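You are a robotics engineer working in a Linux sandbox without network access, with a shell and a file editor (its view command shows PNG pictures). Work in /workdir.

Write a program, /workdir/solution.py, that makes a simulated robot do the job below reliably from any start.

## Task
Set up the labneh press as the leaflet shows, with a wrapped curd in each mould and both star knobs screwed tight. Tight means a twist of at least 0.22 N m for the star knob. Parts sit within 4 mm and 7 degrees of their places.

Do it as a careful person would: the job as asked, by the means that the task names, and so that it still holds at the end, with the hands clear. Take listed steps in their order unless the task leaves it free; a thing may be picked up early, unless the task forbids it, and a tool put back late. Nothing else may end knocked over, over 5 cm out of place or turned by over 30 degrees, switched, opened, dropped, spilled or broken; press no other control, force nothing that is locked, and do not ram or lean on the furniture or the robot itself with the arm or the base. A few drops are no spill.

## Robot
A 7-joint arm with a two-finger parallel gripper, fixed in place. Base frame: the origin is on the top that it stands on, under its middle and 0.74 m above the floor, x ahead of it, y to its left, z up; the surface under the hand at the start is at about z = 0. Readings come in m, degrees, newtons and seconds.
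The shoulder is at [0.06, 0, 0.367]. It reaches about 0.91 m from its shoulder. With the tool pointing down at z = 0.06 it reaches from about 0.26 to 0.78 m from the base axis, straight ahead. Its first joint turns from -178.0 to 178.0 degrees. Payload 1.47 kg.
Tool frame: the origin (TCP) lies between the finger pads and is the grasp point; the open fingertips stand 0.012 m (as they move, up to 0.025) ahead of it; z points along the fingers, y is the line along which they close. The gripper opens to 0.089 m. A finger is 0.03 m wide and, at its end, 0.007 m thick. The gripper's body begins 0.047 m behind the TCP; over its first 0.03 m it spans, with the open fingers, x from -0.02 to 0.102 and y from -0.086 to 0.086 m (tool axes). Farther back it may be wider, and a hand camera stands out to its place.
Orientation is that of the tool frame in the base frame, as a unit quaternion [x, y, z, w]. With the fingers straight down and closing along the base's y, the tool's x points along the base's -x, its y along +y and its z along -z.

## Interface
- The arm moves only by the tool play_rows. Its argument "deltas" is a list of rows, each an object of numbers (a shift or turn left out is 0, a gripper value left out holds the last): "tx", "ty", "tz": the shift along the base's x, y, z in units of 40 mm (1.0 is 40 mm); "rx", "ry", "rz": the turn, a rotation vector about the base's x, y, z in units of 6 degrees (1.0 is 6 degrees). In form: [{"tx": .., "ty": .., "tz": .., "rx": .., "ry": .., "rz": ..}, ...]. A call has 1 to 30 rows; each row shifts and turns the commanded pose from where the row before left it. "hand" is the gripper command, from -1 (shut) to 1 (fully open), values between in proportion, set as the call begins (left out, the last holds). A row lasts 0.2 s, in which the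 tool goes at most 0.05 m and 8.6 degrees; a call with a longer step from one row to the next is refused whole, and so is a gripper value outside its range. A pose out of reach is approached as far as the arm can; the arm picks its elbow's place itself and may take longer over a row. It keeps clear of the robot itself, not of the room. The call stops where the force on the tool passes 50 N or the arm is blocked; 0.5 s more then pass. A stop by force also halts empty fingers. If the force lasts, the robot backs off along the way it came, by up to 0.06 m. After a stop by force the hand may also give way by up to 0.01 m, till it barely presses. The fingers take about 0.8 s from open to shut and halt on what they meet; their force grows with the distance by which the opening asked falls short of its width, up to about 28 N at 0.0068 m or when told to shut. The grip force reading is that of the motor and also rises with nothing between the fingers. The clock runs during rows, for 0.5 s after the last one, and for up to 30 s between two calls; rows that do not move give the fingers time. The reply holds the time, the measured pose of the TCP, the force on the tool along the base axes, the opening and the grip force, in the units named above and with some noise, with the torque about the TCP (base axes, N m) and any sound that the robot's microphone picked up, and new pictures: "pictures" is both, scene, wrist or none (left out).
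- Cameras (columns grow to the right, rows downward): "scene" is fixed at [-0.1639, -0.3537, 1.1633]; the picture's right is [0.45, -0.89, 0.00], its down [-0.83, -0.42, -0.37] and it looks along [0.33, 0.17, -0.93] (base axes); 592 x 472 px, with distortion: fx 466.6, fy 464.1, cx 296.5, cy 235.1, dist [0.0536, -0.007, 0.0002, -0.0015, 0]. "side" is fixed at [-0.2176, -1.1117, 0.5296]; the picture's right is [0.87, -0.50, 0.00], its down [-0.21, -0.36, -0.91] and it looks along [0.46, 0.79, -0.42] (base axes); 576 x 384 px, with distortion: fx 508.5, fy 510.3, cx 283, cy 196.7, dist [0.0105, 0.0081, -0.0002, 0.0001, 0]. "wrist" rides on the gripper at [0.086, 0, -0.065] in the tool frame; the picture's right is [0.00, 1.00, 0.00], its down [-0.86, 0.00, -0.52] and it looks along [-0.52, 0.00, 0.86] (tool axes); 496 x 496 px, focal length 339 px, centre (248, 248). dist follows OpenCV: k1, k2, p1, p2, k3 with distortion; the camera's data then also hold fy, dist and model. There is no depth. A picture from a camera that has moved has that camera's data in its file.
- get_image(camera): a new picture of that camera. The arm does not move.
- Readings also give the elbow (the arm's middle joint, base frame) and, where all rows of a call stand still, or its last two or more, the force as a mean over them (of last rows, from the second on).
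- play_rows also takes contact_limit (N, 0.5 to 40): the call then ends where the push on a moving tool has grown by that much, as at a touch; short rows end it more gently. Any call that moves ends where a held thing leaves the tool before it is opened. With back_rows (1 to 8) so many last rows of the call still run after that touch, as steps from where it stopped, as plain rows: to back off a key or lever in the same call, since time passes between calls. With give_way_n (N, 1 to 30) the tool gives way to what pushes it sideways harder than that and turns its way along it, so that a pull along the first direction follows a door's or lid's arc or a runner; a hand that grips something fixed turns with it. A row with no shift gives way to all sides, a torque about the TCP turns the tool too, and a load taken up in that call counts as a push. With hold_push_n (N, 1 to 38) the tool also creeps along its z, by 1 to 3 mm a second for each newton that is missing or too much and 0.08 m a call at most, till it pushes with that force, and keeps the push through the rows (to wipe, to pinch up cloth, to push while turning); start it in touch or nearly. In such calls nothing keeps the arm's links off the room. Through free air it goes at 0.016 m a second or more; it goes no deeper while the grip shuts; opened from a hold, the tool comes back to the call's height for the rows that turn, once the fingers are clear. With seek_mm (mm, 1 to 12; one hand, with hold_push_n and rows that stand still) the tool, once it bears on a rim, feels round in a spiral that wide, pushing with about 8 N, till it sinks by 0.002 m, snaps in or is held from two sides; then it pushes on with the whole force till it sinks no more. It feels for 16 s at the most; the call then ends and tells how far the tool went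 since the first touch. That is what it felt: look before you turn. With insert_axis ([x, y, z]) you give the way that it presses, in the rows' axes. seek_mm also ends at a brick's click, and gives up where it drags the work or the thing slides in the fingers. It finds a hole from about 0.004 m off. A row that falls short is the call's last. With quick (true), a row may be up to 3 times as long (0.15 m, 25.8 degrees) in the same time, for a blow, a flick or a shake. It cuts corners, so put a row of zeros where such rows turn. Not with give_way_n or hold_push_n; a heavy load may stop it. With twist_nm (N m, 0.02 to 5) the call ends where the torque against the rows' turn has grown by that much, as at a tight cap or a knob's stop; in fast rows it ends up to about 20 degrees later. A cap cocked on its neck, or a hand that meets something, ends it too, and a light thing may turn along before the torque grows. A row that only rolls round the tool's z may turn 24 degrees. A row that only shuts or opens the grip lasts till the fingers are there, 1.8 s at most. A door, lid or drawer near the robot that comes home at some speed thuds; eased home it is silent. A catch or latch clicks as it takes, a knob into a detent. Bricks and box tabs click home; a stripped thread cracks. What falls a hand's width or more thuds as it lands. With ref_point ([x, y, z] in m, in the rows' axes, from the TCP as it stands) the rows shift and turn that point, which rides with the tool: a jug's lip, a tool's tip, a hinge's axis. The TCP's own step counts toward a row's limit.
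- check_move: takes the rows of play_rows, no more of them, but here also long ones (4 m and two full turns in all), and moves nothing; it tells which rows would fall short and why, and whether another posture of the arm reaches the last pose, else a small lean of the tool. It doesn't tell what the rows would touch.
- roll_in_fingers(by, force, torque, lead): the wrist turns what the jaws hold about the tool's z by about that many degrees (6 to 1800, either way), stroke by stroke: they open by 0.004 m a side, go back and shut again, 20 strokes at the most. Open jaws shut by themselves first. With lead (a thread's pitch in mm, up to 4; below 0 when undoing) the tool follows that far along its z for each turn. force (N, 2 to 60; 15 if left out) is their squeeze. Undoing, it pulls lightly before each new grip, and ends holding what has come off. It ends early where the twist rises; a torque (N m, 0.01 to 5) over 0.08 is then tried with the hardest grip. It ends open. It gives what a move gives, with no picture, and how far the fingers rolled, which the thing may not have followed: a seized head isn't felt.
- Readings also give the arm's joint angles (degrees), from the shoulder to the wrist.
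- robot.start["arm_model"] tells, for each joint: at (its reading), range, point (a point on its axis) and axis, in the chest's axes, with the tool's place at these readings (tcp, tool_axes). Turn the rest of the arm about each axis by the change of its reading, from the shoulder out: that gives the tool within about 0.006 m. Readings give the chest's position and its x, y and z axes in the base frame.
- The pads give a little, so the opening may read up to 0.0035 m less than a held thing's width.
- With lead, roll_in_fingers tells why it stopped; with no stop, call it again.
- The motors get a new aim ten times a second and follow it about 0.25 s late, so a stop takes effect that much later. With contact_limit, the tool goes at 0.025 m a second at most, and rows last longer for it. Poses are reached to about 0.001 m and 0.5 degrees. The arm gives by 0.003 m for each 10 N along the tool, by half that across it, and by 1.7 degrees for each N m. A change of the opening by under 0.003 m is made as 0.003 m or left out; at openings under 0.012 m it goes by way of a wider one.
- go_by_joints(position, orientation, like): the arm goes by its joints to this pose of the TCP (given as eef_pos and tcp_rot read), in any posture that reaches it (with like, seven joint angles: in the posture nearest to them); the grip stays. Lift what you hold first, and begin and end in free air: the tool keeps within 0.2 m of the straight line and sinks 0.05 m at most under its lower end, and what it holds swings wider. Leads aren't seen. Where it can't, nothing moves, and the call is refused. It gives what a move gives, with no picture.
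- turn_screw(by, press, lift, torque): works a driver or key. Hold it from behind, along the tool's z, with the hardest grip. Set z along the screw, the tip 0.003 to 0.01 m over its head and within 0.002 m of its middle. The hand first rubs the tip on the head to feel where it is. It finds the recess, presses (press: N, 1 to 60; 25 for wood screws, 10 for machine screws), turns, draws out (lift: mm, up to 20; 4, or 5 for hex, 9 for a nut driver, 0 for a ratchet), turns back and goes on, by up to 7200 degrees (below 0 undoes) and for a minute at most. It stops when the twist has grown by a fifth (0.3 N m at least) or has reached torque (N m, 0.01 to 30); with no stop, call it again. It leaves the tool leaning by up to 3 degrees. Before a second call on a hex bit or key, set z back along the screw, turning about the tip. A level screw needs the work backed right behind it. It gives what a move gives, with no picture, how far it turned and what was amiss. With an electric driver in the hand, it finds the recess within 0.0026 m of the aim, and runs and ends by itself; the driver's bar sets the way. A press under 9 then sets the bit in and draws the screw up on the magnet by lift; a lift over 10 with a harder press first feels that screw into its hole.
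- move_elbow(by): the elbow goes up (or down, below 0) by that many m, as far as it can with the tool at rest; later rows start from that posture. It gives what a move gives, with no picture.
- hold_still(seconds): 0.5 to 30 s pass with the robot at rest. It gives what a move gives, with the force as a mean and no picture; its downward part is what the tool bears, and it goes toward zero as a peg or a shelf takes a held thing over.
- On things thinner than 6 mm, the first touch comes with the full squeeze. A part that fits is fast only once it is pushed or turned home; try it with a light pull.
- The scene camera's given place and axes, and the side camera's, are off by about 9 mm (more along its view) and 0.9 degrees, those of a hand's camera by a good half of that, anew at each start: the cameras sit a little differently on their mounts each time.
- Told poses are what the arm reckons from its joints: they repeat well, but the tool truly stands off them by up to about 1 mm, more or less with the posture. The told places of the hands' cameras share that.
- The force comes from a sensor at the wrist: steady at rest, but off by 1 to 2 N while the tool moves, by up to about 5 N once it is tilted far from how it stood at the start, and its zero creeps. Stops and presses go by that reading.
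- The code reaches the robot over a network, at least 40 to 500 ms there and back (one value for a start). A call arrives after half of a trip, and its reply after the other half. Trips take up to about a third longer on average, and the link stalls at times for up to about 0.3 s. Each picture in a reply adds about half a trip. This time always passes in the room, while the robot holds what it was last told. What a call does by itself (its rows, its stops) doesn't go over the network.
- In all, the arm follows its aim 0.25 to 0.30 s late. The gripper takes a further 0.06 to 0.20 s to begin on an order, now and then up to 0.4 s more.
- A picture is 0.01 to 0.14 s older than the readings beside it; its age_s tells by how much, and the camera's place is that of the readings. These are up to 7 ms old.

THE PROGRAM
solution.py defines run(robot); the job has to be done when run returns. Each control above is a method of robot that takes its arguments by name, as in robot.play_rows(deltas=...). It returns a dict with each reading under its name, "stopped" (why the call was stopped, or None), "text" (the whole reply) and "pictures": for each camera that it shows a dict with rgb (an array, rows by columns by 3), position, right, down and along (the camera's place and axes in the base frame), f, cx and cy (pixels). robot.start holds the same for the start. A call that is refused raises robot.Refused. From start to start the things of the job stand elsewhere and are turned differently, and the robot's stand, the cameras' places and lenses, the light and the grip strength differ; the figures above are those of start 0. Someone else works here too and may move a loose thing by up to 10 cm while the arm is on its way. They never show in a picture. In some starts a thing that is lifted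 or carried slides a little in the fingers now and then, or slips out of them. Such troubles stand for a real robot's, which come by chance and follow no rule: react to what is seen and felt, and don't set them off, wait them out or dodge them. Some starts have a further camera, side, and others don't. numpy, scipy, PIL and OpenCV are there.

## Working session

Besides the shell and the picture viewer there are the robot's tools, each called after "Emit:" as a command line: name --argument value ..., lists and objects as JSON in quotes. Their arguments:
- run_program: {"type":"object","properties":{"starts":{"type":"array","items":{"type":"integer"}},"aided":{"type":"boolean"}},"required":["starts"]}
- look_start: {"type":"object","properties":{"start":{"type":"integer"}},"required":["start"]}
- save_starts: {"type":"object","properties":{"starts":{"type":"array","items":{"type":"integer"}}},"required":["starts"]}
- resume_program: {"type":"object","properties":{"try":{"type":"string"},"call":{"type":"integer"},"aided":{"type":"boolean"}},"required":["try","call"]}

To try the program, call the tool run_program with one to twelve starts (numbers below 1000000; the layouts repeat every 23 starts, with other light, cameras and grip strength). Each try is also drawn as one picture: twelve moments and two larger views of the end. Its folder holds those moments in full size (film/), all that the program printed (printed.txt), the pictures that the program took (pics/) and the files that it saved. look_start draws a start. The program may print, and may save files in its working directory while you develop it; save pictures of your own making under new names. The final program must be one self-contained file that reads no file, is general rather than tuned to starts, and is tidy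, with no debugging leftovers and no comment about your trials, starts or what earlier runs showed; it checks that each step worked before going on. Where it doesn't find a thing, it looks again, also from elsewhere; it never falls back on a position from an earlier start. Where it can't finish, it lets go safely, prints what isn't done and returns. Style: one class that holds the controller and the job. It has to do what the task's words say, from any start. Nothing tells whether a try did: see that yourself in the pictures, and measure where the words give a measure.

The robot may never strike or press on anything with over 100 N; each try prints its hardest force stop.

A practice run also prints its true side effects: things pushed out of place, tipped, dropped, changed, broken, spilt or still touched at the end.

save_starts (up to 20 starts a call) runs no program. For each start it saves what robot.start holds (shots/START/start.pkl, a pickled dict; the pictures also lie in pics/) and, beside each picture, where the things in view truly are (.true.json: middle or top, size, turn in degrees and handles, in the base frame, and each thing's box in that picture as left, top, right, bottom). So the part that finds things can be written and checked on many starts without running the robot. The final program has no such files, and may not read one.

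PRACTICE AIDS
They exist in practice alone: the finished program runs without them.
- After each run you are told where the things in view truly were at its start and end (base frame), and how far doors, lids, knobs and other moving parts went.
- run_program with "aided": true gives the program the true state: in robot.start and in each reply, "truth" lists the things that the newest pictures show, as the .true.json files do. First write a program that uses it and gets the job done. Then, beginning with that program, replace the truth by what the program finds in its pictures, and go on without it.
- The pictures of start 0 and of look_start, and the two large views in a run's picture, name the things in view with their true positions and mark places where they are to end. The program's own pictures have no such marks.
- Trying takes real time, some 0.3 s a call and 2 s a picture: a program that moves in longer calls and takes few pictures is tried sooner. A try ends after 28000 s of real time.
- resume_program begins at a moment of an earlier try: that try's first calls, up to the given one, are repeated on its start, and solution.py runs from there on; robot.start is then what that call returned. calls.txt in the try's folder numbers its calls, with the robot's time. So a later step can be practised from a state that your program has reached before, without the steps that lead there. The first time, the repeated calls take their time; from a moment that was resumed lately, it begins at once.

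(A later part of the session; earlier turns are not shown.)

```bash
cd /workdir && cat p4_job.py
```

```text
    # ------------------------------------------------------------------ looking round

    def scan(self, poses, count=None):
        """Pictures from those of these poses that can be reached."""
        return list(islice((self.look() for pose in poses if self.travel(pose)), count))

    def overview(self, turn):
        """Pictures of the whole table, from stands that are swung round by this much."""
        return self.scan(from_polar(np.add(key, (0, turn, 0, 0, 0, 0))) for key in SURVEY)

    def look_round(self, point, reach):
        """Up to three pictures of a point from different sides."""
        if self.contorted() and not self.held:
            self.take_posture(0, to_polar(frame(point))[1])
        stands = ((0, -30), (-70, 0), (70, 0), (0, 10), (-50, -30), (50, -30), (-40, 20), (40, 20), (0, -50))
        return self.scan((self.eye_pose(point, reach, spin, inward) for spin, inward in stands), 3)

    def survey(self):
        """Looks over the table, calibrates the camera on the press base and finds the things."""
        self.travel(from_polar((0.38, to_polar(self.tool)[1], 0.36, 0, 0, 0)))
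        views = []
        for turn in (0, 20, -20):
            views += self.overview(turn)
            self.learn_wood(views)
            self.find_table(views)
            for kind in ("leaflet", "base"):
                self.take_stock([kind], views, slack=0.016)
            if len(self.things) == 2:
                break
        else:
            raise Failure("the press base or the leaflet is not to be seen")
        self.base = self.all_of("base")[0]
        self.find_walls()
        close = self.calibrate(views)
        for thing in self.things:
            thing.pose = self.measure(thing, close if thing is self.base else views)[0]
        self.take_stock(COUNTS, views + close)

    def find_walls(self):
        """Keeps the hand from the wall behind the leaflet and from what stands beside the table."""
        middle, size, yaw = cv2.minAreaRect(self.table)
        for quarter in range(4):
            side = frame((*middle, 0), (0, 0, yaw + 90 * quarter))
            wall = side[:2, 0] @ self.all_of("leaflet")[0].pose[:2, 1] > 0.7
            edge = size[quarter % 2] / 2 + (0 if wall else 0.05)
            self.room.append(solid(apply(side, block((edge, edge + 1), (-2, 2), (-0.1, 2 if wall else 0.15)))))

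    def calibrate(self, views):
        """Fits the camera's place on the hand to pictures of the press base from all round."""
        base, level = self.base, (0.005, 0.005, 0, 0, 0, 3)
        stands = ((0, -30), (-55, 0), (-125, -8), (-90, -20), (0, 0), (55, 0), (125, -8), (90, -20),
                  (100, 25), (50, 20), (0, 20), (-50, 20), (-100, 25), (-130, 35), (130, 35))
        middle = apply(base.pose, (0, 0, SLAB_TOP))
        poses = [self.eye_pose(middle, 0.33, *stand) for stand in stands]
        close = self.scan((pose for pose in poses if to_polar(pose)[0] > 0.24), 8)
        base.pose = self.fit(base, base.pose, views + close, level, reaches=(12, 9, 6, 4), calibrate=True)[0]
        base.pose, support = self.fit(base, base.pose, close, level, calibrate=True)
        log("calibrated", len(close), round(support, 2))
        if len(close) < 3 or support < 0.4:
            raise Failure("the camera could not be calibrated on the press base")
        return close

    def study(self, thing):
        """Measures a thing that may lean on another or have fallen over. Returns whether it is there."""
        views = self.look_round(apply(thing.pose, (0, 0, thing.form.height / 2)), 0.26)
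        for other in self.neighbours(thing, thing.pose) if thing.troubles else ():
            if other.kind in PARTS and not other.placed:  # it may have been knocked aside
                pose, quality = self.measure(other, views, 0.024)
                other.pose = pose if quality > 0.45 else other.pose
        believed, results = thing.pose, [self.measure_askew(thing, views)]
        if 0.08 < results[0][1] < 0.45:
            thing.pose = results[0][0]
            results.append(self.measure_askew(thing, views))
        pose, thing.quality = max(results, key=lambda result: result[1])
        self.note("study", thing, pose, views, thing.quality)
        thing.pose, thing.unsure = (pose, False) if thing.quality > 0.3 else (believed, thing.unsure)
        return thing.quality > 0.3

    def candidates(self, kind, lost):
        """Things that may be a missing one: round where it was lost, all over the table, or on top of others."""
        if lost:
            if lost.pose[2, 3] > 0.02:
                yield new_thing(kind, lost.pose)
            place = lost.pose[:3, 3] * [1, 1, 0]
            yield from self.detect([kind], self.look_round(place, 0.36), middle=place, span=0.25)[:3]
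        yield from self.detect([kind], self.overview(0))[:3]
        if lost:
            hosts = [other for other in self.things if not other.placed and other.kind != "leaflet"]
            for host in sorted(hosts, key=lambda other: distance(other.pose, lost.pose) - 2 * other.form.radius)[:4]:
                yield self.detect_on(host, lost, self.look_round(apply(host.pose, (0, 0, 0.03)), 0.33))
        for turn in (20, -20):
            yield from self.detect([kind], self.overview(turn))[:3]

    def search(self, kind, lost=None):
        """Finds a missing thing and adds it to the known ones. One on top of others has to show more clearly."""
        self.set_gap(OPEN)
        found = []
        for thing in self.candidates(kind, lost):
            self.note("candidate", thing, q=thing.quality)
            thing.troubles = 1
            if thing.quality > 0.04 and self.study(thing):
                found.append(thing)
                thing.quality -= 0.15 * (apply(thing.pose, thing.form.corners)[:, 2].min() > 0.015)
                if thing.quality > 0.4:
                    break
        if not found:
            raise Failure(f"a {kind} is not to be seen")
        self.things.append(max(found, key=lambda thing: thing.quality))
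        return self.things[-1]

    def find_press(self):
        """Measures the press base anew, and shifts all that is on it along. Returns whether it was seen."""
        before = self.base.pose
        views = self.look_round(apply(before, (0, 0, SLAB_TOP)), 0.38)
        parts = [(thing, np.linalg.inv(before) @ thing.pose) for thing in self.things if thing.placed]
        measured = []
        for pose in [before, *self.blobs("base", views, before[:3, 3], 0.3)[:2]]:
            self.base.pose = pose @ frame(turn=(0, 0, 180 * (pose[:3, 0] @ before[:3, 0] < 0)))
            measured.append(self.measure(self.base, views, 0.016))
        pose, quality = max(measured, key=lambda result: result[1])
        self.note("press", self.base, pose, views, quality)
        self.base.pose = pose if quality > 0.25 else before
        for thing, on_base in parts:
            thing.pose = self.base.pose @ on_base
        return quality > 0.25

    # ------------------------------------------------------------------ picking up

    @staticmethod
    def grasps(kind, lean, cant=0):
        """The tool's poses that hold a part, in its frame, leaning about the line of closing and canted across it."""
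        part = PARTS[kind]
        heel = 0.011 * np.clip(lean / 24, -1, 1)
        tip = part.tip + np.sin(np.radians(np.abs([lean, cant]))) @ (0.015 - abs(heel), part.width / 2 + 0.01)
        return [frame(turn=(0, 0, yaw)) @ frame((part.spot[0], y, tip)) @ DOWN @ frame(turn=(cant, lean, 0))
                @ frame((heel, 0, -tip_lead(part.width)))
                for yaw, y in product(part.yaws, {part.spot[1], -part.spot[1]})]

    def waist_grasps(self, thing):
        """The tool's poses that hold a fallen part by its waist, with the fingertips off the table, in its frame."""
        height, width = PARTS[thing.kind].waist
        reach = frame((0, 0, 0.007 - tip_lead(width)))
        if thing.kind == "bar":
            on_edge = frame((0, 0, height), (-90 * np.sign(thing.pose[2, 1]), 0, 0)) @ frame((0, 0, 0.006))
            return [on_edge @ frame(turn=(0, 0, yaw)) @ DOWN @ reach for yaw in (0, 180)]
        upturned, grasps = tilt_of(thing.pose) > 165, []
        x, y = thing.pose[:2, 0 if upturned else 2]
        waist = frame(apply(thing.pose, (0, 0, height)), (0, 0, np.degrees(np.arctan2(y, x))))
        for roll, yaw, lean in product(ROLLS if upturned else (0, 22, -22), (0, 180), LEANS):
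            rolled = thing.pose @ frame(turn=(0, 0, roll)) @ np.linalg.inv(thing.pose)
            tool = rolled @ waist @ frame(turn=(0, 0, yaw)) @ DOWN @ frame(turn=(0, lean, 0)) @ reach
            tool = tool @ frame((np.sign(lean) * np.clip(0.002 - self.lowest(tool, width), 0, 0.011), 0, 0))
            lift = np.clip(0.002 - self.lowest(tool, width), 0, 0.005)
            grasps.append(np.linalg.inv(thing.pose) @ shifted(tool, (0, 0, lift)))
        return grasps

    @staticmethod
    def rough_grasps(thing):
        """The tool's poses straight down round a small part however it lies, in its frame, and their width."""
        corners, width = apply(thing.pose, thing.form.corners), 2 * thing.form.radius
        low, middle = corners.min(0), (corners.min(0) + corners.max(0)) / 2
        heights = (0.7 * low[2] + 0.3 * middle[2], middle[2])
        tools = [frame((*middle[:2], z), (0, 0, yaw)) @ DOWN @ frame((x, 0, -tip_lead(width)))
                 for z, yaw, x in product(heights, ALL_ROUND, (-0.008, 0, 0.008))]
        return [np.linalg.inv(thing.pose) @ tool for tool in tools], width

    @staticmethod
    def righting(thing, in_hand):
        """The tool's turn from straight down that sets a held part most nearly upright, and the tilt then left."""
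        if abs(in_hand[1, 2]) > 0.5:  # a bar that is held on edge only has to topple
            return (45 * (thing.kind == "bar"), 0, 0), 45
        lean = np.degrees(np.arctan2(in_hand[0, 2], -in_hand[2, 2]))
        lean = wrap(lean - np.mean(LEAN_RANGE), 180 if thing.form.reversible else 360) + np.mean(LEAN_RANGE)
        left = abs(lean - np.clip(lean, *LEAN_RANGE))
        return (0, np.clip(lean, *LEAN_RANGE) * (left < 100), 0), left

    def grasp_options(self, thing, grasps, width, rough=False):
        """The best of these grasps that have room."""
        options, back = [], frame((0, 0, -0.06))
        for grasp in grasps:
            tool = thing.pose @ grasp
            if self.strain(tool) < np.inf and self.lowest(tool, width) > 0.001:
                gap = width + PARTS[thing.kind].spare
                room = min(self.clearance(pose, gap, skip=thing) for pose in (tool, tool @ back))
                left = 2000 * tool[2, 3] if rough else self.righting(thing, np.linalg.inv(grasp))[1]
                if room > 0.0015:
                    options.append(SimpleNamespace(cost=self.strain(tool) - 100 * min(room, 0.02) + left / 5,
                                                   pose=tool @ back, further=[tool], grasp=grasp, width=width,
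                                                   rough=rough))
        return self.best(options, 5)

    def approach(self, thing):
        """Brings the open hand over a part and measures it from there. Returns the chosen option.

        A part that lies too near to others for a proper grasp gets a rough one, to be moved into the open.
        """
        part = PARTS[thing.kind]
        for _ in range(4):
            options = []
            if tilt_of(thing.pose) < 50:
                for lean in (0, 12, -12, 24, -24, 36, -36):
                    options += self.grasp_options(thing, self.grasps(thing.kind, lean), part.width)
                for cant in (12, -12, 20, -20) if thing.kind == "bar" else ():
                    options += self.grasp_options(thing, self.grasps("bar", 0, cant), part.width)
            if tilt_of(thing.pose) > (40 if thing.kind == "bar" else 20) and part.waist:
                options += self.grasp_options(thing, self.waist_grasps(thing), part.waist[1])
            if not options and not thing.form.long:
                options = self.grasp_options(thing, *self.rough_grasps(thing), rough=True)
            option = self.travel_to_one(options, f"the {thing.kind}")
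            self.set_gap(option.width + part.spare)
            before, view = thing.pose, self.look()
            pose, quality = self.measure(thing, [view], 0.012)
            self.note("hover", thing, pose, [view], quality)
            if quality < (0.1 if thing.troubles else 0.25):
                raise Trouble(f"the {thing.kind} is not where it was")
            thing.pose = pose = pose if quality > 0.25 else before
            if distance(before, pose) < 0.008 and np.linalg.norm(turn_between(before, pose)) < 12:
                break
        return option

    def pick(self, thing):
        """Takes a part and lifts it. Returns whether it is held straight."""
        if thing.unsure or any(self.overlaps(thing, slate, 0.01) for slate in self.all_of("slate")):
            self.study(thing)
        if thing.unsure:
            raise Trouble(f"the {thing.kind} has not stayed where it was put")
        option = self.approach(thing)
        grasp, width, tool = option.grasp, option.width, thing.pose @ option.grasp
        self.move(tool @ frame((0, 0, -0.055)))
        stopped = self.move(tool, 0.005, contact_limit=6)
        if distance(self.tool, tool) > (0.003 if stopped else 0.007):
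            raise Trouble(f"the fingers do not get down to the {thing.kind}")
        thing.in_hand = np.linalg.inv(grasp)
        thing.in_hand[[0, 2], 3] = (np.linalg.inv(self.tool) @ thing.pose)[[0, 2], 3]
        self.grip(thing)
        view, straight = self.look(), tilt_of(grasp @ DOWN) < 1 and tilt_of(thing.pose) < 4 and not option.rough
        if straight and thing.kind in ("tray", "mould", "bar"):
            self.trim_camera(view)
        seen, thing.clarity = self.see_held(view, thing.in_hand)
        self.note("held", thing, view.tool @ seen, [view], thing.clarity)
        log("   bias", ((seen - thing.in_hand)[:3, 3] * 1000).round(2), turn_between(thing.in_hand, seen).round(2))
        thing.seems = np.linalg.inv(thing.in_hand) @ seen
        if not self.gripping() or not (option.rough or thing.clarity > 0.2 and -0.012 < self.gap - width < 0.005):
            self.let_go()
            raise Trouble(f"the {thing.kind} is not in the fingers")
        gripped, way = self.tool, -self.tool[:3, 2] if thing.pose[2, 3] < 0.02 else np.eye(3)[2]
        if self.move(shifted(gripped, 0.045 * way), 0.005, contact_limit=min(8 + abs(self.reply["force"][2]), 30)):
            self.move(gripped, 0.005, contact_limit=12)
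            self.let_go()
            raise Trouble(f"the {thing.kind} does not come up freely")
        return straight

    def grip(self, thing):
        """Shuts the fingers on a part; on a curd in small steps, and only just enough to hold it."""
        if thing.kind == "curd":
            corners, across = thing.form.corners, thing.in_hand[1, :3]
< truncated lines 257-361 >
...pots, ALL_ROUND):
            tool = frame(turn=(0, 0, yaw)) @ DOWN @ frame(turn=turn)
            middle = apply(tool @ thing.in_hand, (0, 0, thing.form.height / 2))
            low = min(self.lowest(tool, self.gap, thing),
                      *(self.lowest(tool, gap) - 0.002 for gap in (self.gap, self.loose_gap())))
            goals.append(shifted(tool @ thing.in_hand, spot - (*middle[:2], low)))
        return self.places(goals, 0.02, thing)

    def set_down(self):
        """Stands the held part on a free piece of the table, as upright as the hand can."""
        thing = self.held
        with suppress(Trouble):
            self.check_hold(self.look())
        turn = self.righting(thing, thing.in_hand)[0]
        goal = self.carry(next(filter(None, (self.free_places(np.minimum(turn, most)) for most in (90, 55, 45))), []))
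        tool = goal @ np.linalg.inv(thing.in_hand)
        self.move(shifted(tool, (0, 0, 0 if turn[0] else -0.008)), 0.003, contact_limit=4)
        thing.pose, thing.unsure = goal, thing.troubles > 0 or tilt_of(goal) > 5
        self.let_go()
        self.move(shifted(self.tool, 0.06 * (np.eye(3)[2] - tool[2, 1] * tool[:3, 1])))

    def lower(self, tool, part):
        """Lowers the held part till it bears on something. Returns whether the tool has then reached this pose."""
        def left():
            return (self.tool - tool)[2, 3]

        free, play = self.reply["force"][2], part.play
        self.move(shifted(tool, (0, 0, 0 if part.drop else -0.008)), 0.003, contact_limit=5)
        log("   contact", ((self.tool - tool)[:3, 3] * 1000).round(2))
        # A part that only scrapes ends that move too, so the rest is done in steps that are felt at rest.
        for z in np.arange(left() - 0.002, -0.002, -0.002):
            if left() < play / 2 or self.reply["force"][2] - free > 3:
                break
            self.move(shifted(tool, (0, 0, z)))
        log("   stepped", ((self.tool - tool)[:3, 3] * 1000).round(2), round(self.reply["force"][2] - free, 1))
        if not self.gripping():
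            raise Trouble(f"the {self.held.kind} has slipped from the fingers")
        if left() > play and not part.drop:
            stopped = self.play([{}] * 3, hold_push_n=6, seek_mm=4, insert_axis=[0, 0, -1])["stopped"]
            log("   seek", ((self.tool - tool)[:3, 3] * 1000).round(2))
            if "sank" in (stopped or ""):
                play = max(play, 0.003)
        return -part.rise - 0.002 < left() < play

    def check_host(self, host, view):
        """Measures the thing that the held part is to go on, from the posture that will put it there."""
        spread = (0.0008, 0.0008, 0.0005, 0, 0, 0.3 * bool(host.form.period))
        pose, support = self.fit(host, host.pose, [view], spread, others=self.neighbours(host, host.pose))
        self.note("host", host, pose, [view], support)
        log("   host change", ((pose - host.pose)[:3, 3] * 1000).round(2), round(support, 2))
        if support > 0.4:
            host.pose = pose
        return support > 0.3

    def seat(self, host, place):
        """Puts the held part at this place on its host."""
        thing, doubted = self.held, False
        part = PARTS[thing.kind]
        rise, yaws = part.rise - part.drop, (0, 180) if thing.form.period == 180 else ALL_ROUND
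        for _ in range(5):
            goals = [host.pose @ frame(np.add(place, (0, 0, part.drop)), (0, 0, yaw)) for yaw in yaws]
            on_host = np.linalg.inv(host.pose) @ self.carry(self.places(goals, rise))
            view = self.look()
            if self.check_hold(view):
                if thing.kind == "tray":
                    raise Trouble("the tray hangs from the fingertips")
                continue
            if self.check_host(host, view) or doubted:
                tool = host.pose @ on_host @ np.linalg.inv(thing.in_hand)
                self.aim(shifted(tool, (0, 0, rise + 0.004)))
                seated = self.lower(tool, part)
                if not seated:
                    stuck = self.move(shifted(tool, (0, 0, rise + 0.02)), 0.0025, contact_limit=12)
                    seated = stuck and thing.kind == "knob"  # it has taken hold of its thread
                if seated:
                    thing.pose, thing.placed = host.pose @ on_host @ frame((0, 0, -part.drop)), True
                    self.let_go()
                    self.move(shifted(self.tool, (0, 0, rise + 0.03)))
                    return
            if not self.find_press():
                break
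            doubted = True
        raise Trouble(f"the {thing.kind} does not go into its place")

    @staticmethod
    def sits(thing, goal):
        """Whether a part is in its place; a knob may be on its way down its rod."""
        part, offset = PARTS[thing.kind], (thing.pose - goal) @ (0, 0, thing.form.height, 1)
        swerve = wrap(yaw_of(thing.pose) - yaw_of(goal), 180) * (thing.form.period == 180)
        return (np.hypot(*offset[:2]) < part.stray and -0.013 < offset[2] < max(part.play, 0.0025)
                and abs(swerve) < 4 and tilt_of(thing.pose) < part.slant)

    def check_place(self, thing, goal):
        """Looks whether a part that was let go sits in its place; the tray could ride on a pin."""
        view, believed = self.look(), thing.pose
        thing.pose, quality = self.measure(thing, [view], 0.004)
        self.note("placed", thing, thing.pose, [view], quality)
        log("   placed change", ((thing.pose - goal)[:3, 3] * 1000).round(2))
        if quality < 0.2 or not self.sits(thing, goal):
            thing.pose, views = believed, self.look_round(apply(goal, (0, 0, thing.form.height)), 0.22)
            thing.pose, quality = self.measure(thing, views, 0.004)
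            self.note("placed2", thing, thing.pose, views, quality)
        if thing.kind == "tray":
            self.study(thing)
        if quality < 0.15 or not self.sits(thing, goal):
            raise Trouble(f"the {thing.kind} does not sit in its place")

    @staticmethod
    def settle(thing, goal):
        """Takes a part as placed: level, and but for a knob, at its seat's height."""
        x, y, top = apply(thing.pose, (0, 0, thing.form.height))
        z = top - thing.form.height if thing.kind == "knob" else goal[2, 3]
        thing.pose, thing.placed = frame((x, y, z), (0, 0, yaw_of(thing.pose))), True

    # ------------------------------------------------------------------ the knobs

    def reach_knob(self, knob):
        """Brings the open hand over a knob, at the end of a stroke that has room.

        Returns the stroke's length and the spin at which it begins.
        """
        options = []
        self.set_gap(PARTS["knob"].width + PARTS["knob"].spare)
        strokes = (180, 120, 60) if to_polar(knob.pose)[0] > 0.245 else (120, 60)  # long ones swing a folded arm
        for stroke, grasp in product(strokes, self.grasps("knob", 0)):
            tools = [knob.pose @ frame(turn=(0, 0, turn)) @ grasp for turn in range(0, stroke + 1, 30)]
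            cost = max(map(self.strain, tools)) - stroke / 90
            if cost < np.inf and min(self.clearance(tool, self.gap, skip=knob) for tool in tools) > 0.003:
                options.append(SimpleNamespace(cost=cost, pose=shifted(tools[0], (0, 0, 0.03)), stroke=stroke,
                                               further=[shifted(tool, (0, 0, -0.015)) for tool in tools]))
        option = self.travel_to_one(self.best(options, 18), "a knob", knob.cramped)
        return option.stroke, to_polar(option.further[-1])[3]

    def wind_back(self, knob, spin):
        """Rolls the open hand back to this spin, and measures the knob from both ends of that roll."""
        views, back = [self.look()], spin - to_polar(self.tool)[3]
        count, steps = int(abs(back) / 20) + 1, np.linspace(-0.005, 0.005, 11)
        self.play([self.row((0, 0, 0), -self.tool[:3, 2] * back / count)] * count + [{}] * 2)
        views.append(self.look())
        pose = self.sweep(knob, knob.pose, views, (steps, steps, steps, [0], [0], range(-30, 30, 10)))[0]
        pose, quality = self.rate(knob, pose, views, (0.002, 0.002, 0.002, 0, 0, 5), ())
        self.note("knob", knob, pose, views, quality)
        if quality < 0.25:
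            raise Trouble("a knob is not on its rod")
        knob.pose = pose
        knob.seat = knob.seat or KNOB_Z + np.clip(pose[2, 3] - KNOB_ON_Z, -0.003, 0.003)

    def turn_knob(self, knob, degrees, short=-np.inf):
        """Screws a knob down by up to this much, but to this far short of its seat. Returns whether it came tight."""
        (stroke, spin), opening = self.reach_knob(knob), self.gap
        for index in range(degrees // stroke):
            self.wind_back(knob, spin)
            left = (knob.pose[2, 3] - knob.seat - short) / PITCH * 360
            if left < stroke / 2:
                break
            tool = min((knob.pose @ grasp for grasp in self.grasps("knob", 0)),
                       key=lambda pose: np.linalg.norm(turn_between(self.tool, pose)))
            if index == 0 and self.move(tool, 0.005, contact_limit=6):
                raise Trouble("the fingers met something at a knob")
            self.aim(tool)
            try:
                reply = self.read(self.robot.roll_in_fingers(by=stroke, force=25, torque=TWIST, lead=PITCH * 1000))
            except self.robot.Refused as refusal:
                reply = {"stopped": f"refused: {refusal}"}
            self.set_gap(opening)
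            rolled, stopped = reply.get("fingers rolled", 0), reply["stopped"] or ""
            drift = (self.tool - tool)[:2, 3]
            knob.pose = shifted(knob.pose, (*drift, -PITCH * rolled / 360)) @ frame(turn=(0, 0, -rolled))
            if "twist" in stopped:
                return True
            if stopped or rolled < 6 or np.hypot(*drift) > 0.003:
                knob.cramped += 1
                break
        return False

    def run_down(self, knob):
        """Screws a knob down till it is just above its collar; further down it would tip the bar."""
        for _ in range(4):
            tight = self.turn_knob(knob, 3240, 0.0015)
            if knob.pose[2, 3] - knob.seat < (0.0045 if tight else 0.0021):
                return
        raise Failure("a knob does not go down its rod")

    def tighten(self, knobs):
        """Turns the knobs by turns till both are tight, and the first still is."""
        firm = 0
        for knob in islice(cycle(knobs), 20):
            try:
                firm = firm + 1 if self.turn_knob(knob, 360) else 0
            except Trouble as trouble:
                log("TROUBLE", trouble)
                firm = 0
                self.draw_clear()
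                self.find_press()
            if firm == 3:
                return
        raise Failure("the knobs do not come tight")

    # ------------------------------------------------------------------ the job

    def fetch(self, thing):
        """Picks a part up; one that comes up leaning is stood upright and taken again."""
        for _ in range(6):
            if self.pick(thing):
                return
            self.set_down()
        raise Trouble(f"the {thing.kind} does not stand upright")

    def recover(self, thing, goal):
        """Sets a part down if it is still held, and else finds it again. Returns the part."""
        thing.troubles += 1
        by_press = np.hypot(*(self.tool - self.base.pose)[:2, 3]) < 0.25
        self.play([{}] * 4)
        kept = self.held and self.gripping()
        if self.held and not kept:
            pose = self.tool @ thing.in_hand
            thing.pose = goal if np.hypot(*(pose - goal)[:2, 3]) < 0.01 else shifted(pose, (0, 0, -pose[2, 3]))
            self.let_go()
        self.draw_clear()
        if kept:
            self.set_down()
        if by_press:
            self.find_press()
        if kept:
            return thing
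        self.things = [other for other in self.things if other is not thing]
        return self.search(thing.kind, thing)

    def choose(self, kind, goal):
        """The loose part to go on with: one that has fallen into its place or onto others, else the least trouble."""
        loose = [thing for thing in self.all_of(kind) if not thing.placed] or [self.search(kind)]
        return min(loose, key=lambda one: (not self.sits(one, goal), one.troubles - 3 * (one.pose[2, 3] > 0.02)))

    def install(self, kind, host, place):
        """Fetches a part of this kind and seats it on its host, trying anew where that goes wrong."""
        def goal():
            return host.pose @ frame(place)

        thing = None
        for attempt in range(10):
            try:
                if thing:
                    self.recover(thing, goal()).troubles = attempt
                thing = self.choose(kind, goal())
                if not self.sits(thing, goal()):
                    self.fetch(thing)
                    self.seat(host, place)
                    self.check_place(thing, goal())
                self.settle(thing, goal())
                if kind == "knob":
                    self.run_down(thing)
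                return thing
            except Trouble as trouble:
                log("TROUBLE", trouble)
                reason = trouble
        raise Failure(str(reason))

    def assemble(self):
        """The leaflet's steps, in their order."""
        self.survey()
        for thing in self.things:
            self.note("found", thing, q=thing.quality)
        tray = self.install("tray", self.base, (0, 0, SLAB_TOP))
        moulds = [self.install("mould", tray, (x, 0, FLOOR)) for x in (-SEAT_X, SEAT_X)]
        for mould in moulds:
            self.install("curd", mould, (0, 0, FLOOR))
        for mould in moulds:
            self.install("plunger", mould, (0, 0, FLOOR + SHAPES["curd"].height))
        self.install("bar", self.base, (0, 0, BAR_Z))
        for x in (-ROD_X, ROD_X):
            self.install("collar", self.base, (x, 0, COLLAR_Z))
        self.tighten([self.install("knob", self.base, (x, 0, KNOB_ON_Z)) for x in (-ROD_X, ROD_X)][::-1])

    def withdraw(self):
        """Puts down what is still held and takes the hand clear."""
        with suppress(Trouble):
            if self.held and self.gripping():
                self.draw_clear()
                self.set_down()
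        with suppress(Trouble):
            if self.held:
                self.move(shifted(self.tool, (0, 0, -self.tool[2, 3])), 0.004, contact_limit=4)
                self.let_go()
            self.draw_clear()
            self.move(shifted(self.tool, (0, 0, 0.05)))

    def run(self):
        try:
            self.assemble()
        except (Trouble, Failure) as failure:
            missing = [kind for kind in PARTS if sum(thing.placed for thing in self.all_of(kind)) < COUNTS[kind]]
            print(f"Stopped because {failure}. Not done:", ", ".join([*missing, "tightening the knobs"]))
        self.withdraw()


def run(robot):
    LabnehPress(robot).run()
```

```bash
cd /workdir && sed -n 250,365p p4_job.py
```

```text
            raise Trouble(f"the {thing.kind} does not come up freely")
        return straight

    def grip(self, thing):
        """Shuts the fingers on a part; on a curd in small steps, and only just enough to hold it."""
        if thing.kind == "curd":
            corners, across = thing.form.corners, thing.in_hand[1, :3]
            gap = np.ptp(corners @ across) - CURD_SQUEEZE
            for step in (2, 1, 0):
                self.set_gap(gap + step * LEAST_STEP)
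            for _ in range(4):  # the fingers may chatter on it for a moment
                if not self.play([{}] * 2)["stopped"] and abs(self.gap - gap) < 0.0015:
                    break
            thing.form = shape((LIGHT,), [solid(corners - 0.04 * np.outer(corners @ across, across))])
        else:
            self.set_gap(0)
        if thing.kind == "bar":  # canted fingers turn it square to their pads
            cant = wrap(np.degrees(np.arctan2(*thing.in_hand[[2, 1], 1])), 90)
            middle = apply(thing.in_hand, (0, 0, thing.form.height / 2))
            thing.in_hand = self.nudged(thing.in_hand, middle, np.eye(3), np.array([0, 0, 0, -cant, 0, 0]))
        self.held = thing

    def gripping(self):
        """Whether the fingers hold something. A curd is held so lightly that it may take a look to tell."""
        thing = self.held
        if thing.kind == "curd":
            return self.reply["grip_force"] > 0.6 or self.see_held(self.look(), thing.in_hand @ thing.seems)[1] > 0.55
        return self.gap > 0.0004 and self.reply["grip_force"] > 5

    def loose_gap(self):
        """An opening a little wider than the held part."""
        return max(self.gap, PARTS[self.held.kind].width) + 0.012

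    def let_go(self):
        gap, thing, self.held = self.loose_gap(), self.held, None
        thing.form = SHAPES[thing.kind]
        self.set_gap(gap)

    def trim_camera(self, view):
        """Corrects the camera's place by the held part: the fingers centre a round one and square a long one."""
        thing, turn = self.held, 2 * bool(self.held.form.period)
        seen, support = self.see_held(view, thing.in_hand, (0.003, 0.003, 0.003, 0, turn, turn), (9, 6, 3, 2))
        log("   centre", round((seen - thing.in_hand)[1, 3] * 1000, 2), turn_between(thing.in_hand, seen).round(2), round(support, 2))
        if support > 0.5 and turn:
            self.mount = frame(turn=turn_between(seen, thing.in_hand) * [0, 0, 1]) @ self.mount
        elif support > 0.5:
            self.mount[1, 3] -= (seen - thing.in_hand)[1, 3]

    def see_held(self, view, in_hand, spread=(0.003, 0.0007, 0.003, 3, 4, 0.5), reaches=(4, 3, 2, 2)):
        """Where the held part shows in the tool frame, if it is near this pose, and how clearly."""
        spread = np.multiply(spread, (1, 1, 1, self.held.kind == "tray", 1, 1))  # pinched by one wall, it may droop
        pose, support = self.fit(self.held, view.tool @ in_hand, [view], spread, view.tool[:3, :3], (), reaches)
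        return np.linalg.inv(view.tool) @ pose, support

    def check_hold(self, view):
        """Follows a slide of the held part in the fingers. Returns whether it was a large one."""
        thing, steps = self.held, np.linspace(-0.014, 0.014, 29)
        before = thing.in_hand @ thing.seems
        unmoved = self.see_held(view, before, np.zeros(6))[1]
        seen, support = self.see_held(view, before)
        swept = self.sweep(thing, view.tool @ before, [view], (steps, [0], steps, [0], np.arange(-15, 16, 3), [0]),
                           view.tool[:3, :3])[0]
        other, other_support = self.see_held(view, np.linalg.inv(view.tool) @ swept)
        log("   supports", round(unmoved, 2), round(support, 2), round(other_support, 2))
        colour, other_colour = (self.colour_match(thing, view.tool @ pose, [view])[0] for pose in (seen, other))
        if other_support > support + 0.15 and other_colour > colour - 0.05:
            seen, support = self.see_held(view, other)
        self.note("held", thing, view.tool @ seen @ np.linalg.inv(thing.seems), [view], support)
        log("   slide", ((seen - before)[:3, 3] * 1000).round(2), turn_between(before, seen).round(2))
        if not self.gripping() or support < min(0.3, 0.6 * thing.clarity):
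            raise Trouble(f"the {thing.kind} has shifted or slipped from the fingers")
        if support < unmoved + 0.12:
            return False
        thing.in_hand = seen @ np.linalg.inv(thing.seems)
        return distance(before, seen) > 0.003 or np.linalg.norm(turn_between(before, seen)) > 3

    # ------------------------------------------------------------------ putting down

    def places(self, goals, rise, load=None):
        """The best of these poses for the held part that have room, as options to travel to."""
        options = []
        for goal in goals:
            tool = goal @ np.linalg.inv(self.held.in_hand)
            if self.strain(tool) < np.inf and self.lowest(tool, self.gap) > 0.0005:
                room = min(self.clearance(shifted(tool, (0, 0, z)), gap, load)
                           for z, gap in product((0, rise), (self.gap, self.loose_gap())))
                if room > 0:
                    options.append(SimpleNamespace(cost=self.strain(tool) - 100 * min(room, 0.03), goal=goal,
                                                   pose=shifted(tool, (0, 0, rise + 0.02)),
                                                   further=[shifted(tool, (0, 0, -0.012))]))
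        return self.best(options, 10)

    def carry(self, options):
        """Brings the held part over one of these places and returns its pose there."""
        return self.travel_to_one(options, f"the place for the {self.held.kind}").goal

    def free_spots(self, radii):
        """The places on the table at these radii that have the most room for the held part, near ones first."""
        taken = np.concatenate([apply(thing.pose, thing.form.skin) for thing in self.things if thing is not self.held])

        def merit(spot):
            free = min(np.hypot(*(taken[:, :2] - spot[:2]).T).min(), self.inset(spot) - 0.04)
            return min(free - self.held.form.radius, 0.08) - 0.04 * np.linalg.norm(spot - self.tool[:3, 3])

        spots = [from_polar((radius, bearing, 0, 0, 0, 0))[:3, 3] for radius in radii for bearing in range(-100, 81, 6)]
        return sorted(spots, key=merit, reverse=True)

    def free_places(self, turn):
        """Options for standing the held part on the table with the hand turned so from straight down."""
        thing, goals = self.held, []
        spots = self.free_spots((0.33, 0.36, 0.39))[:16] if turn[1] > 45 else self.free_spots(SPOT_RADII)[:6]
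        for spot, yaw in product(spots, ALL_ROUND):
            tool = frame(turn=(0, 0, yaw)) @ DOWN @ frame(turn=turn)
            middle = apply(tool @ thing.in_hand, (0, 0, thing.form.height / 2))
            low = min(self.lowest(tool, self.gap, thing),
                      *(self.lowest(tool, gap) - 0.002 for gap in (self.gap, self.loose_gap())))
```

```bash
cd /workdir && cat p3_move.py
```

```text
    # ------------------------------------------------------------------ moving

    def read(self, reply):
        self.reply, self.gap, self.joints = reply, reply["finger_gap"], np.array(reply["joint angles"])
        self.tool = frame(reply["eef_pos"], Rotation.from_quat(reply["tcp_rot"]).as_rotvec(degrees=True))
        return reply

    def play(self, rows, **options):
        try:
            reply = self.read(self.robot.play_rows(deltas=rows, **options))
        except self.robot.Refused as refusal:
            raise Trouble(f"a move was refused: {refusal}") from None
        if self.held and "left the tool" in (reply["stopped"] or ""):
            raise Trouble(f"the {self.held.kind} has slipped from the fingers")
        return reply

    @staticmethod
    def row(shift, turn):
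        units = np.r_[np.divide(shift, 0.04), np.divide(turn, 6)]
        return dict(zip(("tx", "ty", "tz", "rx", "ry", "rz"), units.tolist()))

    def rows(self, poses):
        """The rows that lead from where the tool is through these poses."""
        return [self.row((after - before)[:3, 3], turn_between(before, after))
                for before, after in zip([self.tool, *poses], poses)]

    def follow(self, poses, **options):
        """Goes through the poses and comes to rest. Returns why it was stopped, if it was."""
        for first in range(0, len(poses), 25):
            leg = line(self.tool, poses[first], 0.048, 8.3) + poses[first + 1:first + 25]
            stopped = self.play(self.rows(leg) + [{}] * 3, **options)["stopped"]
            if stopped or distance(self.tool, leg[-1]) > 0.02 or np.linalg.norm(turn_between(self.tool, leg[-1])) > 8:
                return stopped or SHORT
        return None

    def move(self, pose, step=0.02, **options):
        return self.follow(line(self.tool, pose, step), **options)

    def aim(self, pose):
        """Goes to a pose more exactly than one move does."""
        for _ in range(3):
            stopped = self.move(pose)
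            if stopped:
                raise Trouble(f"the arm was stopped: {stopped}")
            if np.hypot(*(self.tool - pose)[:2, 3]) < 0.0004:
                break

    def set_gap(self, gap):
        self.play([{}], hand=float(np.clip(2 * gap / OPEN - 1, -1, 1)))

    def look(self):
        reply = self.play([{}], pictures="wrist")
        return self.digest(reply["pictures"]["wrist"], self.tool[:3, 3], self.gap)

    def clearance(self, tool, gap, load=None, skip=None):
        """The least room between the room's things and the hand at this pose, with its load."""
        hand = hand_model(round(gap * 1000))
        points, needs = [[wrist_of(tool)], apply(tool, hand.points)], [[0.065], hand.room]
        if load:
            points.append(apply(tool @ load.in_hand, load.form.skin))
            needs.append(np.zeros(len(points[-1])))
        points, needs = np.concatenate(points), np.concatenate(needs)
        bodies = [(thing.pose, body) for thing in self.things if thing is not self.held and thing is not skip
                  for body in thing.form.solids] + [(np.eye(4), body) for body in STAND + self.room]
        least = 0.05
        for pose, body in bodies:
            corners = apply(pose, body.corners)
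            near = np.maximum(corners.min(0) - points, points - corners.max(0)).max(1) - needs < least
            near[0] &= body is not STAND[-1]  # the arm itself keeps its wrist off its column
            if near.any():
                beyond = (points[near] - pose[:3, 3]) @ pose[:3, :3] @ body.faces[:, :3].T + body.faces[:, 3]
                least = min(least, (beyond.max(1) - needs[near]).min())
        return least

    @staticmethod
    def lowest(tool, gap, load=None):
        """The height of the lowest point of the hand and its load."""
        hand = hand_model(round(gap * 1000))
        low = (apply(tool, hand.points)[:, 2] - hand.room).min()
        return min(low, apply(tool @ load.in_hand, load.form.corners)[:, 2].min()) if load else low

    def room_at(self, tool):
        """The least room round the hand, as it is now and with what it holds, at this pose."""
        return min(self.clearance(tool, self.gap, self.held), self.lowest(tool, self.gap, self.held))

    def draw_clear(self):
        """Raises the hand till it and its load are clear of everything."""
        poses = [shifted(self.tool, (0, 0, rise)) for rise in np.arange(0.02, 0.11, 0.02)]
        self.move(next((pose for pose in poses if self.room_at(pose) > ROOM), poses[-1]), 0.005, contact_limit=12)

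    def route(self, goal, nearest):
        """The lowest clear way to a pose that goes round the first joint no nearer than this, or None."""
        start, end = to_polar(self.tool), to_polar(goal)
        if not self.wrist_side():
            start[3] = wrap(start[3] + self.joints[6]) - self.joints[6]
        ways = [[start, end]] if distance(self.tool, goal) < 0.06 else []
        for floor in np.arange(0.07, 0.33, 0.035):
            tops = [key + np.eye(6)[2] * max(0.0, floor - self.lowest(from_polar(key), self.gap, self.held))
                    for key in (start, end)]
            inner = [np.r_[np.clip(top[0], nearest, 0.62), top[1:]] for top in tops]
            ways += [[start, *inner, end], [start, tops[0], *inner, tops[1], end]]
        for keys in ways:
            poses = [pose for first, second in zip(keys, keys[1:]) if abs(second - first).max() > 1e-6
                     for pose in arc(first, second)] or [goal]
            steps = (pose for before, after in zip([self.tool, *poses], poses) for pose in line(before, after, 0.02))
            if all(self.room_at(pose) > min(ROOM, 0.12 * distance(pose, self.tool), 0.12 * distance(pose, goal))
                   for pose in steps):
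                return poses
        return None

    def reaches(self, poses, further=()):
        """Whether the arm can follow a way and then go straight on through some more poses."""
        poses = poses[::-(len(poses) // (30 - len(further)) + 1)][::-1] + list(further)
        try:
            return "would fall short" not in self.robot.check_move(deltas=self.rows(poses))
        except self.robot.Refused:
            return False

    def travel(self, goal, further=()):
        """Goes to a pose if there is a clear way and the further poses can be reached from it."""
        close_in = min(to_polar(pose)[0] for pose in (self.tool, goal)) < 0.3
        ways = (self.route(goal, nearest) for nearest in ((0.24, 0.33) if close_in else (0.24,)))
        poses = next((way for way in ways if way and self.reaches(way, further)), None)
        if not poses:
            return False
        behind = [self.tool, *poses]
        stopped = self.follow(poses)
        if stopped == SHORT:
            reached = np.argmin([distance(pose, self.tool) for pose in behind])
            self.follow(behind[reached::-1][:5])
        elif stopped:
            raise Trouble(f"the arm was stopped on its way: {stopped}")
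        return not stopped

    def tool_at(self, joints):
        """The tool's pose at these joint angles."""
        arm, pose = self.arm, frame(SHOULDER * [0, 0, 1])
        for point, axis, change in zip(arm.point, arm.axis, joints - arm.at):
            pose = pose @ frame(point, axis * change) @ frame(-point)
        return pose @ frame(arm.tcp, Rotation.from_matrix(arm.tool_axes.T).as_rotvec(degrees=True))

    def wrist_side(self):
        """0 in the usual posture; 1 or -1 with the wrist turned over, which reaches nearer to the robot."""
        return np.sign(self.joints[4]) * (self.joints[5] < 0 and abs(self.joints[4]) > 90)

    def contorted(self):
        """Whether the elbow or the wrist has swung far out of the arm's plane."""
        return max(abs(self.joints[[2, 4]])) > 50

    def steer(self, joints):
        """Leads the arm by rows toward these joint angles, till its wrist has them."""
        for _ in range(8):
            change = joints - self.joints
            if abs(change[4:6]).max() < 10:
                return
            change *= min(1, 30 / abs(change).max())
            mend = self.tool @ np.linalg.inv(self.tool_at(self.joints))
            poses = [mend @ self.tool_at(self.joints + change * share) for share in np.arange(1, 9) / 8]
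            if min(map(self.room_at, poses)) < ROOM or self.follow(poses):
                raise Trouble("the wrist has no room to turn over")

    def flip_wrist(self, side, gate, end):
        """Takes the sixth joint through zero, on the way by a gate to an end posture."""
        mirror, swing = np.resize((side, 1), 7), np.eye(7)[0] * to_polar(self.tool)[1]
        self.steer(gate * mirror + swing)
        self.steer(np.r_[self.joints[:5], np.sign(end[5]) * 35, self.joints[6]])
        self.steer(end * mirror + swing)

    def raise_elbow(self):
        """Brings the arm into its plane, in steps small enough to foresee its way; stretched, it passes higher."""
        joints = ELBOW_UP + np.eye(7)[0] * to_polar(self.tool)[1]
        shares = np.linspace(0, 1, 4 * int(abs(joints - self.joints).max() / 50) + 5)[1:, None]
        for stretch in (0, 15, 30, 45):
            way = self.joints + (joints - self.joints) * shares - np.eye(7)[3] * stretch * np.sin(np.pi * shares)
            tools = [self.tool_at(angles) for angles in way]
            if min(map(self.room_at, tools)) > 2 * ROOM:
                break
        else:
            return
        for angles, tool in zip(way[3::4], tools[3::4]):
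            turn = Rotation.from_matrix(tool[:3, :3]).as_quat()
            with suppress(self.robot.Refused):
                self.read(self.robot.go_by_joints(position=tool[:3, 3].tolist(), orientation=turn.tolist(),
                                                  like=angles.tolist()))
        self.play([{}] * 2)

    def take_posture(self, side, bearing):
        """Puts the wrist to this side, high over the table. A long swing begins with the elbow up."""
        if not self.wrist_side() and abs(bearing - to_polar(self.tool)[1]) > SWING:
            self.take_posture(0, to_polar(self.tool)[1])
        if self.room_at(self.tool) < ROOM / 3:
            self.draw_clear()
        key = to_polar(self.tool)
        gates = ((0.27, bearing, 0.27, 0, 0, 0), (0.27, key[1], 0.27, 0, 0, 0),
                 (np.clip(key[0], 0.24, 0.5), key[1], 0.27, *key[3:]))
        if not any(self.travel(from_polar(gate)) for gate in gates) and self.tool[2, 3] < 0.25:
            self.move(shifted(self.tool, (0, 0, 0.27 - self.tool[2, 3])), 0.005, contact_limit=12)
            if self.tool[2, 3] < 0.23:
                return
        if self.wrist_side() not in (0, side):
            self.flip_wrist(self.wrist_side(), FLIP_BACK, ELBOW_UP)
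        if not self.wrist_side():
            self.raise_elbow()
            if side:
                self.flip_wrist(side, FLIP_OVER, WRIST_OVER)

    def postures_for(self, pose):
        """The wrist's sides with which to try for a pose, the best first; None is the arm as it stands."""
        radius, bearing, z = to_polar(pose)[:3]
        over = [1, -1] if bearing < 0 else [-1, 1]
        if radius < 0.205 and z > 0.14:
            return [None, *over, 0] if self.wrist_side() else [*over, 0]
        sides = [0, *over] if radius < 0.3 else [0]
        easy = self.held or not self.contorted() and abs(bearing - to_polar(self.tool)[1]) < SWING
        return [None, *sides] if easy or distance(self.tool, pose) < 0.06 else sides

    def travel_to_one(self, options, what, skip=0):
        """Goes to the first option that can be reached, in another posture if need be, and returns it.

        An option has a pose and further poses that have to be reachable from there. So many of
        the postures are skipped at first. A shoulder that has swung near its limits is brought back.
        """
        sides = self.postures_for(options[0].pose) if options else []
        for side in islice(cycle(sides), skip, skip + len(sides)):
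            if side is not None:
                self.take_posture(side, to_polar(options[0].pose)[1])
            option = next((option for option in options if self.travel(option.pose, option.further)), None)
            if option and (side is not None or self.wrist_side() or (abs(self.joints[:2]) < (155, 110)).all()):
                return option
        raise Trouble(f"{what} is out of reach")

    @staticmethod
    def best(options, count):
        return sorted(options, key=lambda option: option.cost)[:count]

    @staticmethod
    def strain(tool):
        """How awkward a pose is for the arm. Only a hand that points toward the robot can lean far."""
        key = to_polar(tool)
        lean = np.hypot(*key[4:])
        if np.linalg.norm(wrist_of(tool) - SHOULDER) > 0.645 or abs(key[3]) > 160 or lean > max(46, 1.25 * key[5]):
            return np.inf
        return abs(key[3]) / 90 + lean / 10

    def eye_pose(self, target, reach, spin, inward=0.0):
        """The tool's pose from which the camera looks at a point from this far."""
        pose = from_polar((0, to_polar(frame(target))[1], 0, spin, 0, inward))
        return shifted(pose, target - apply(pose @ self.mount, (0, 0, reach)))
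```

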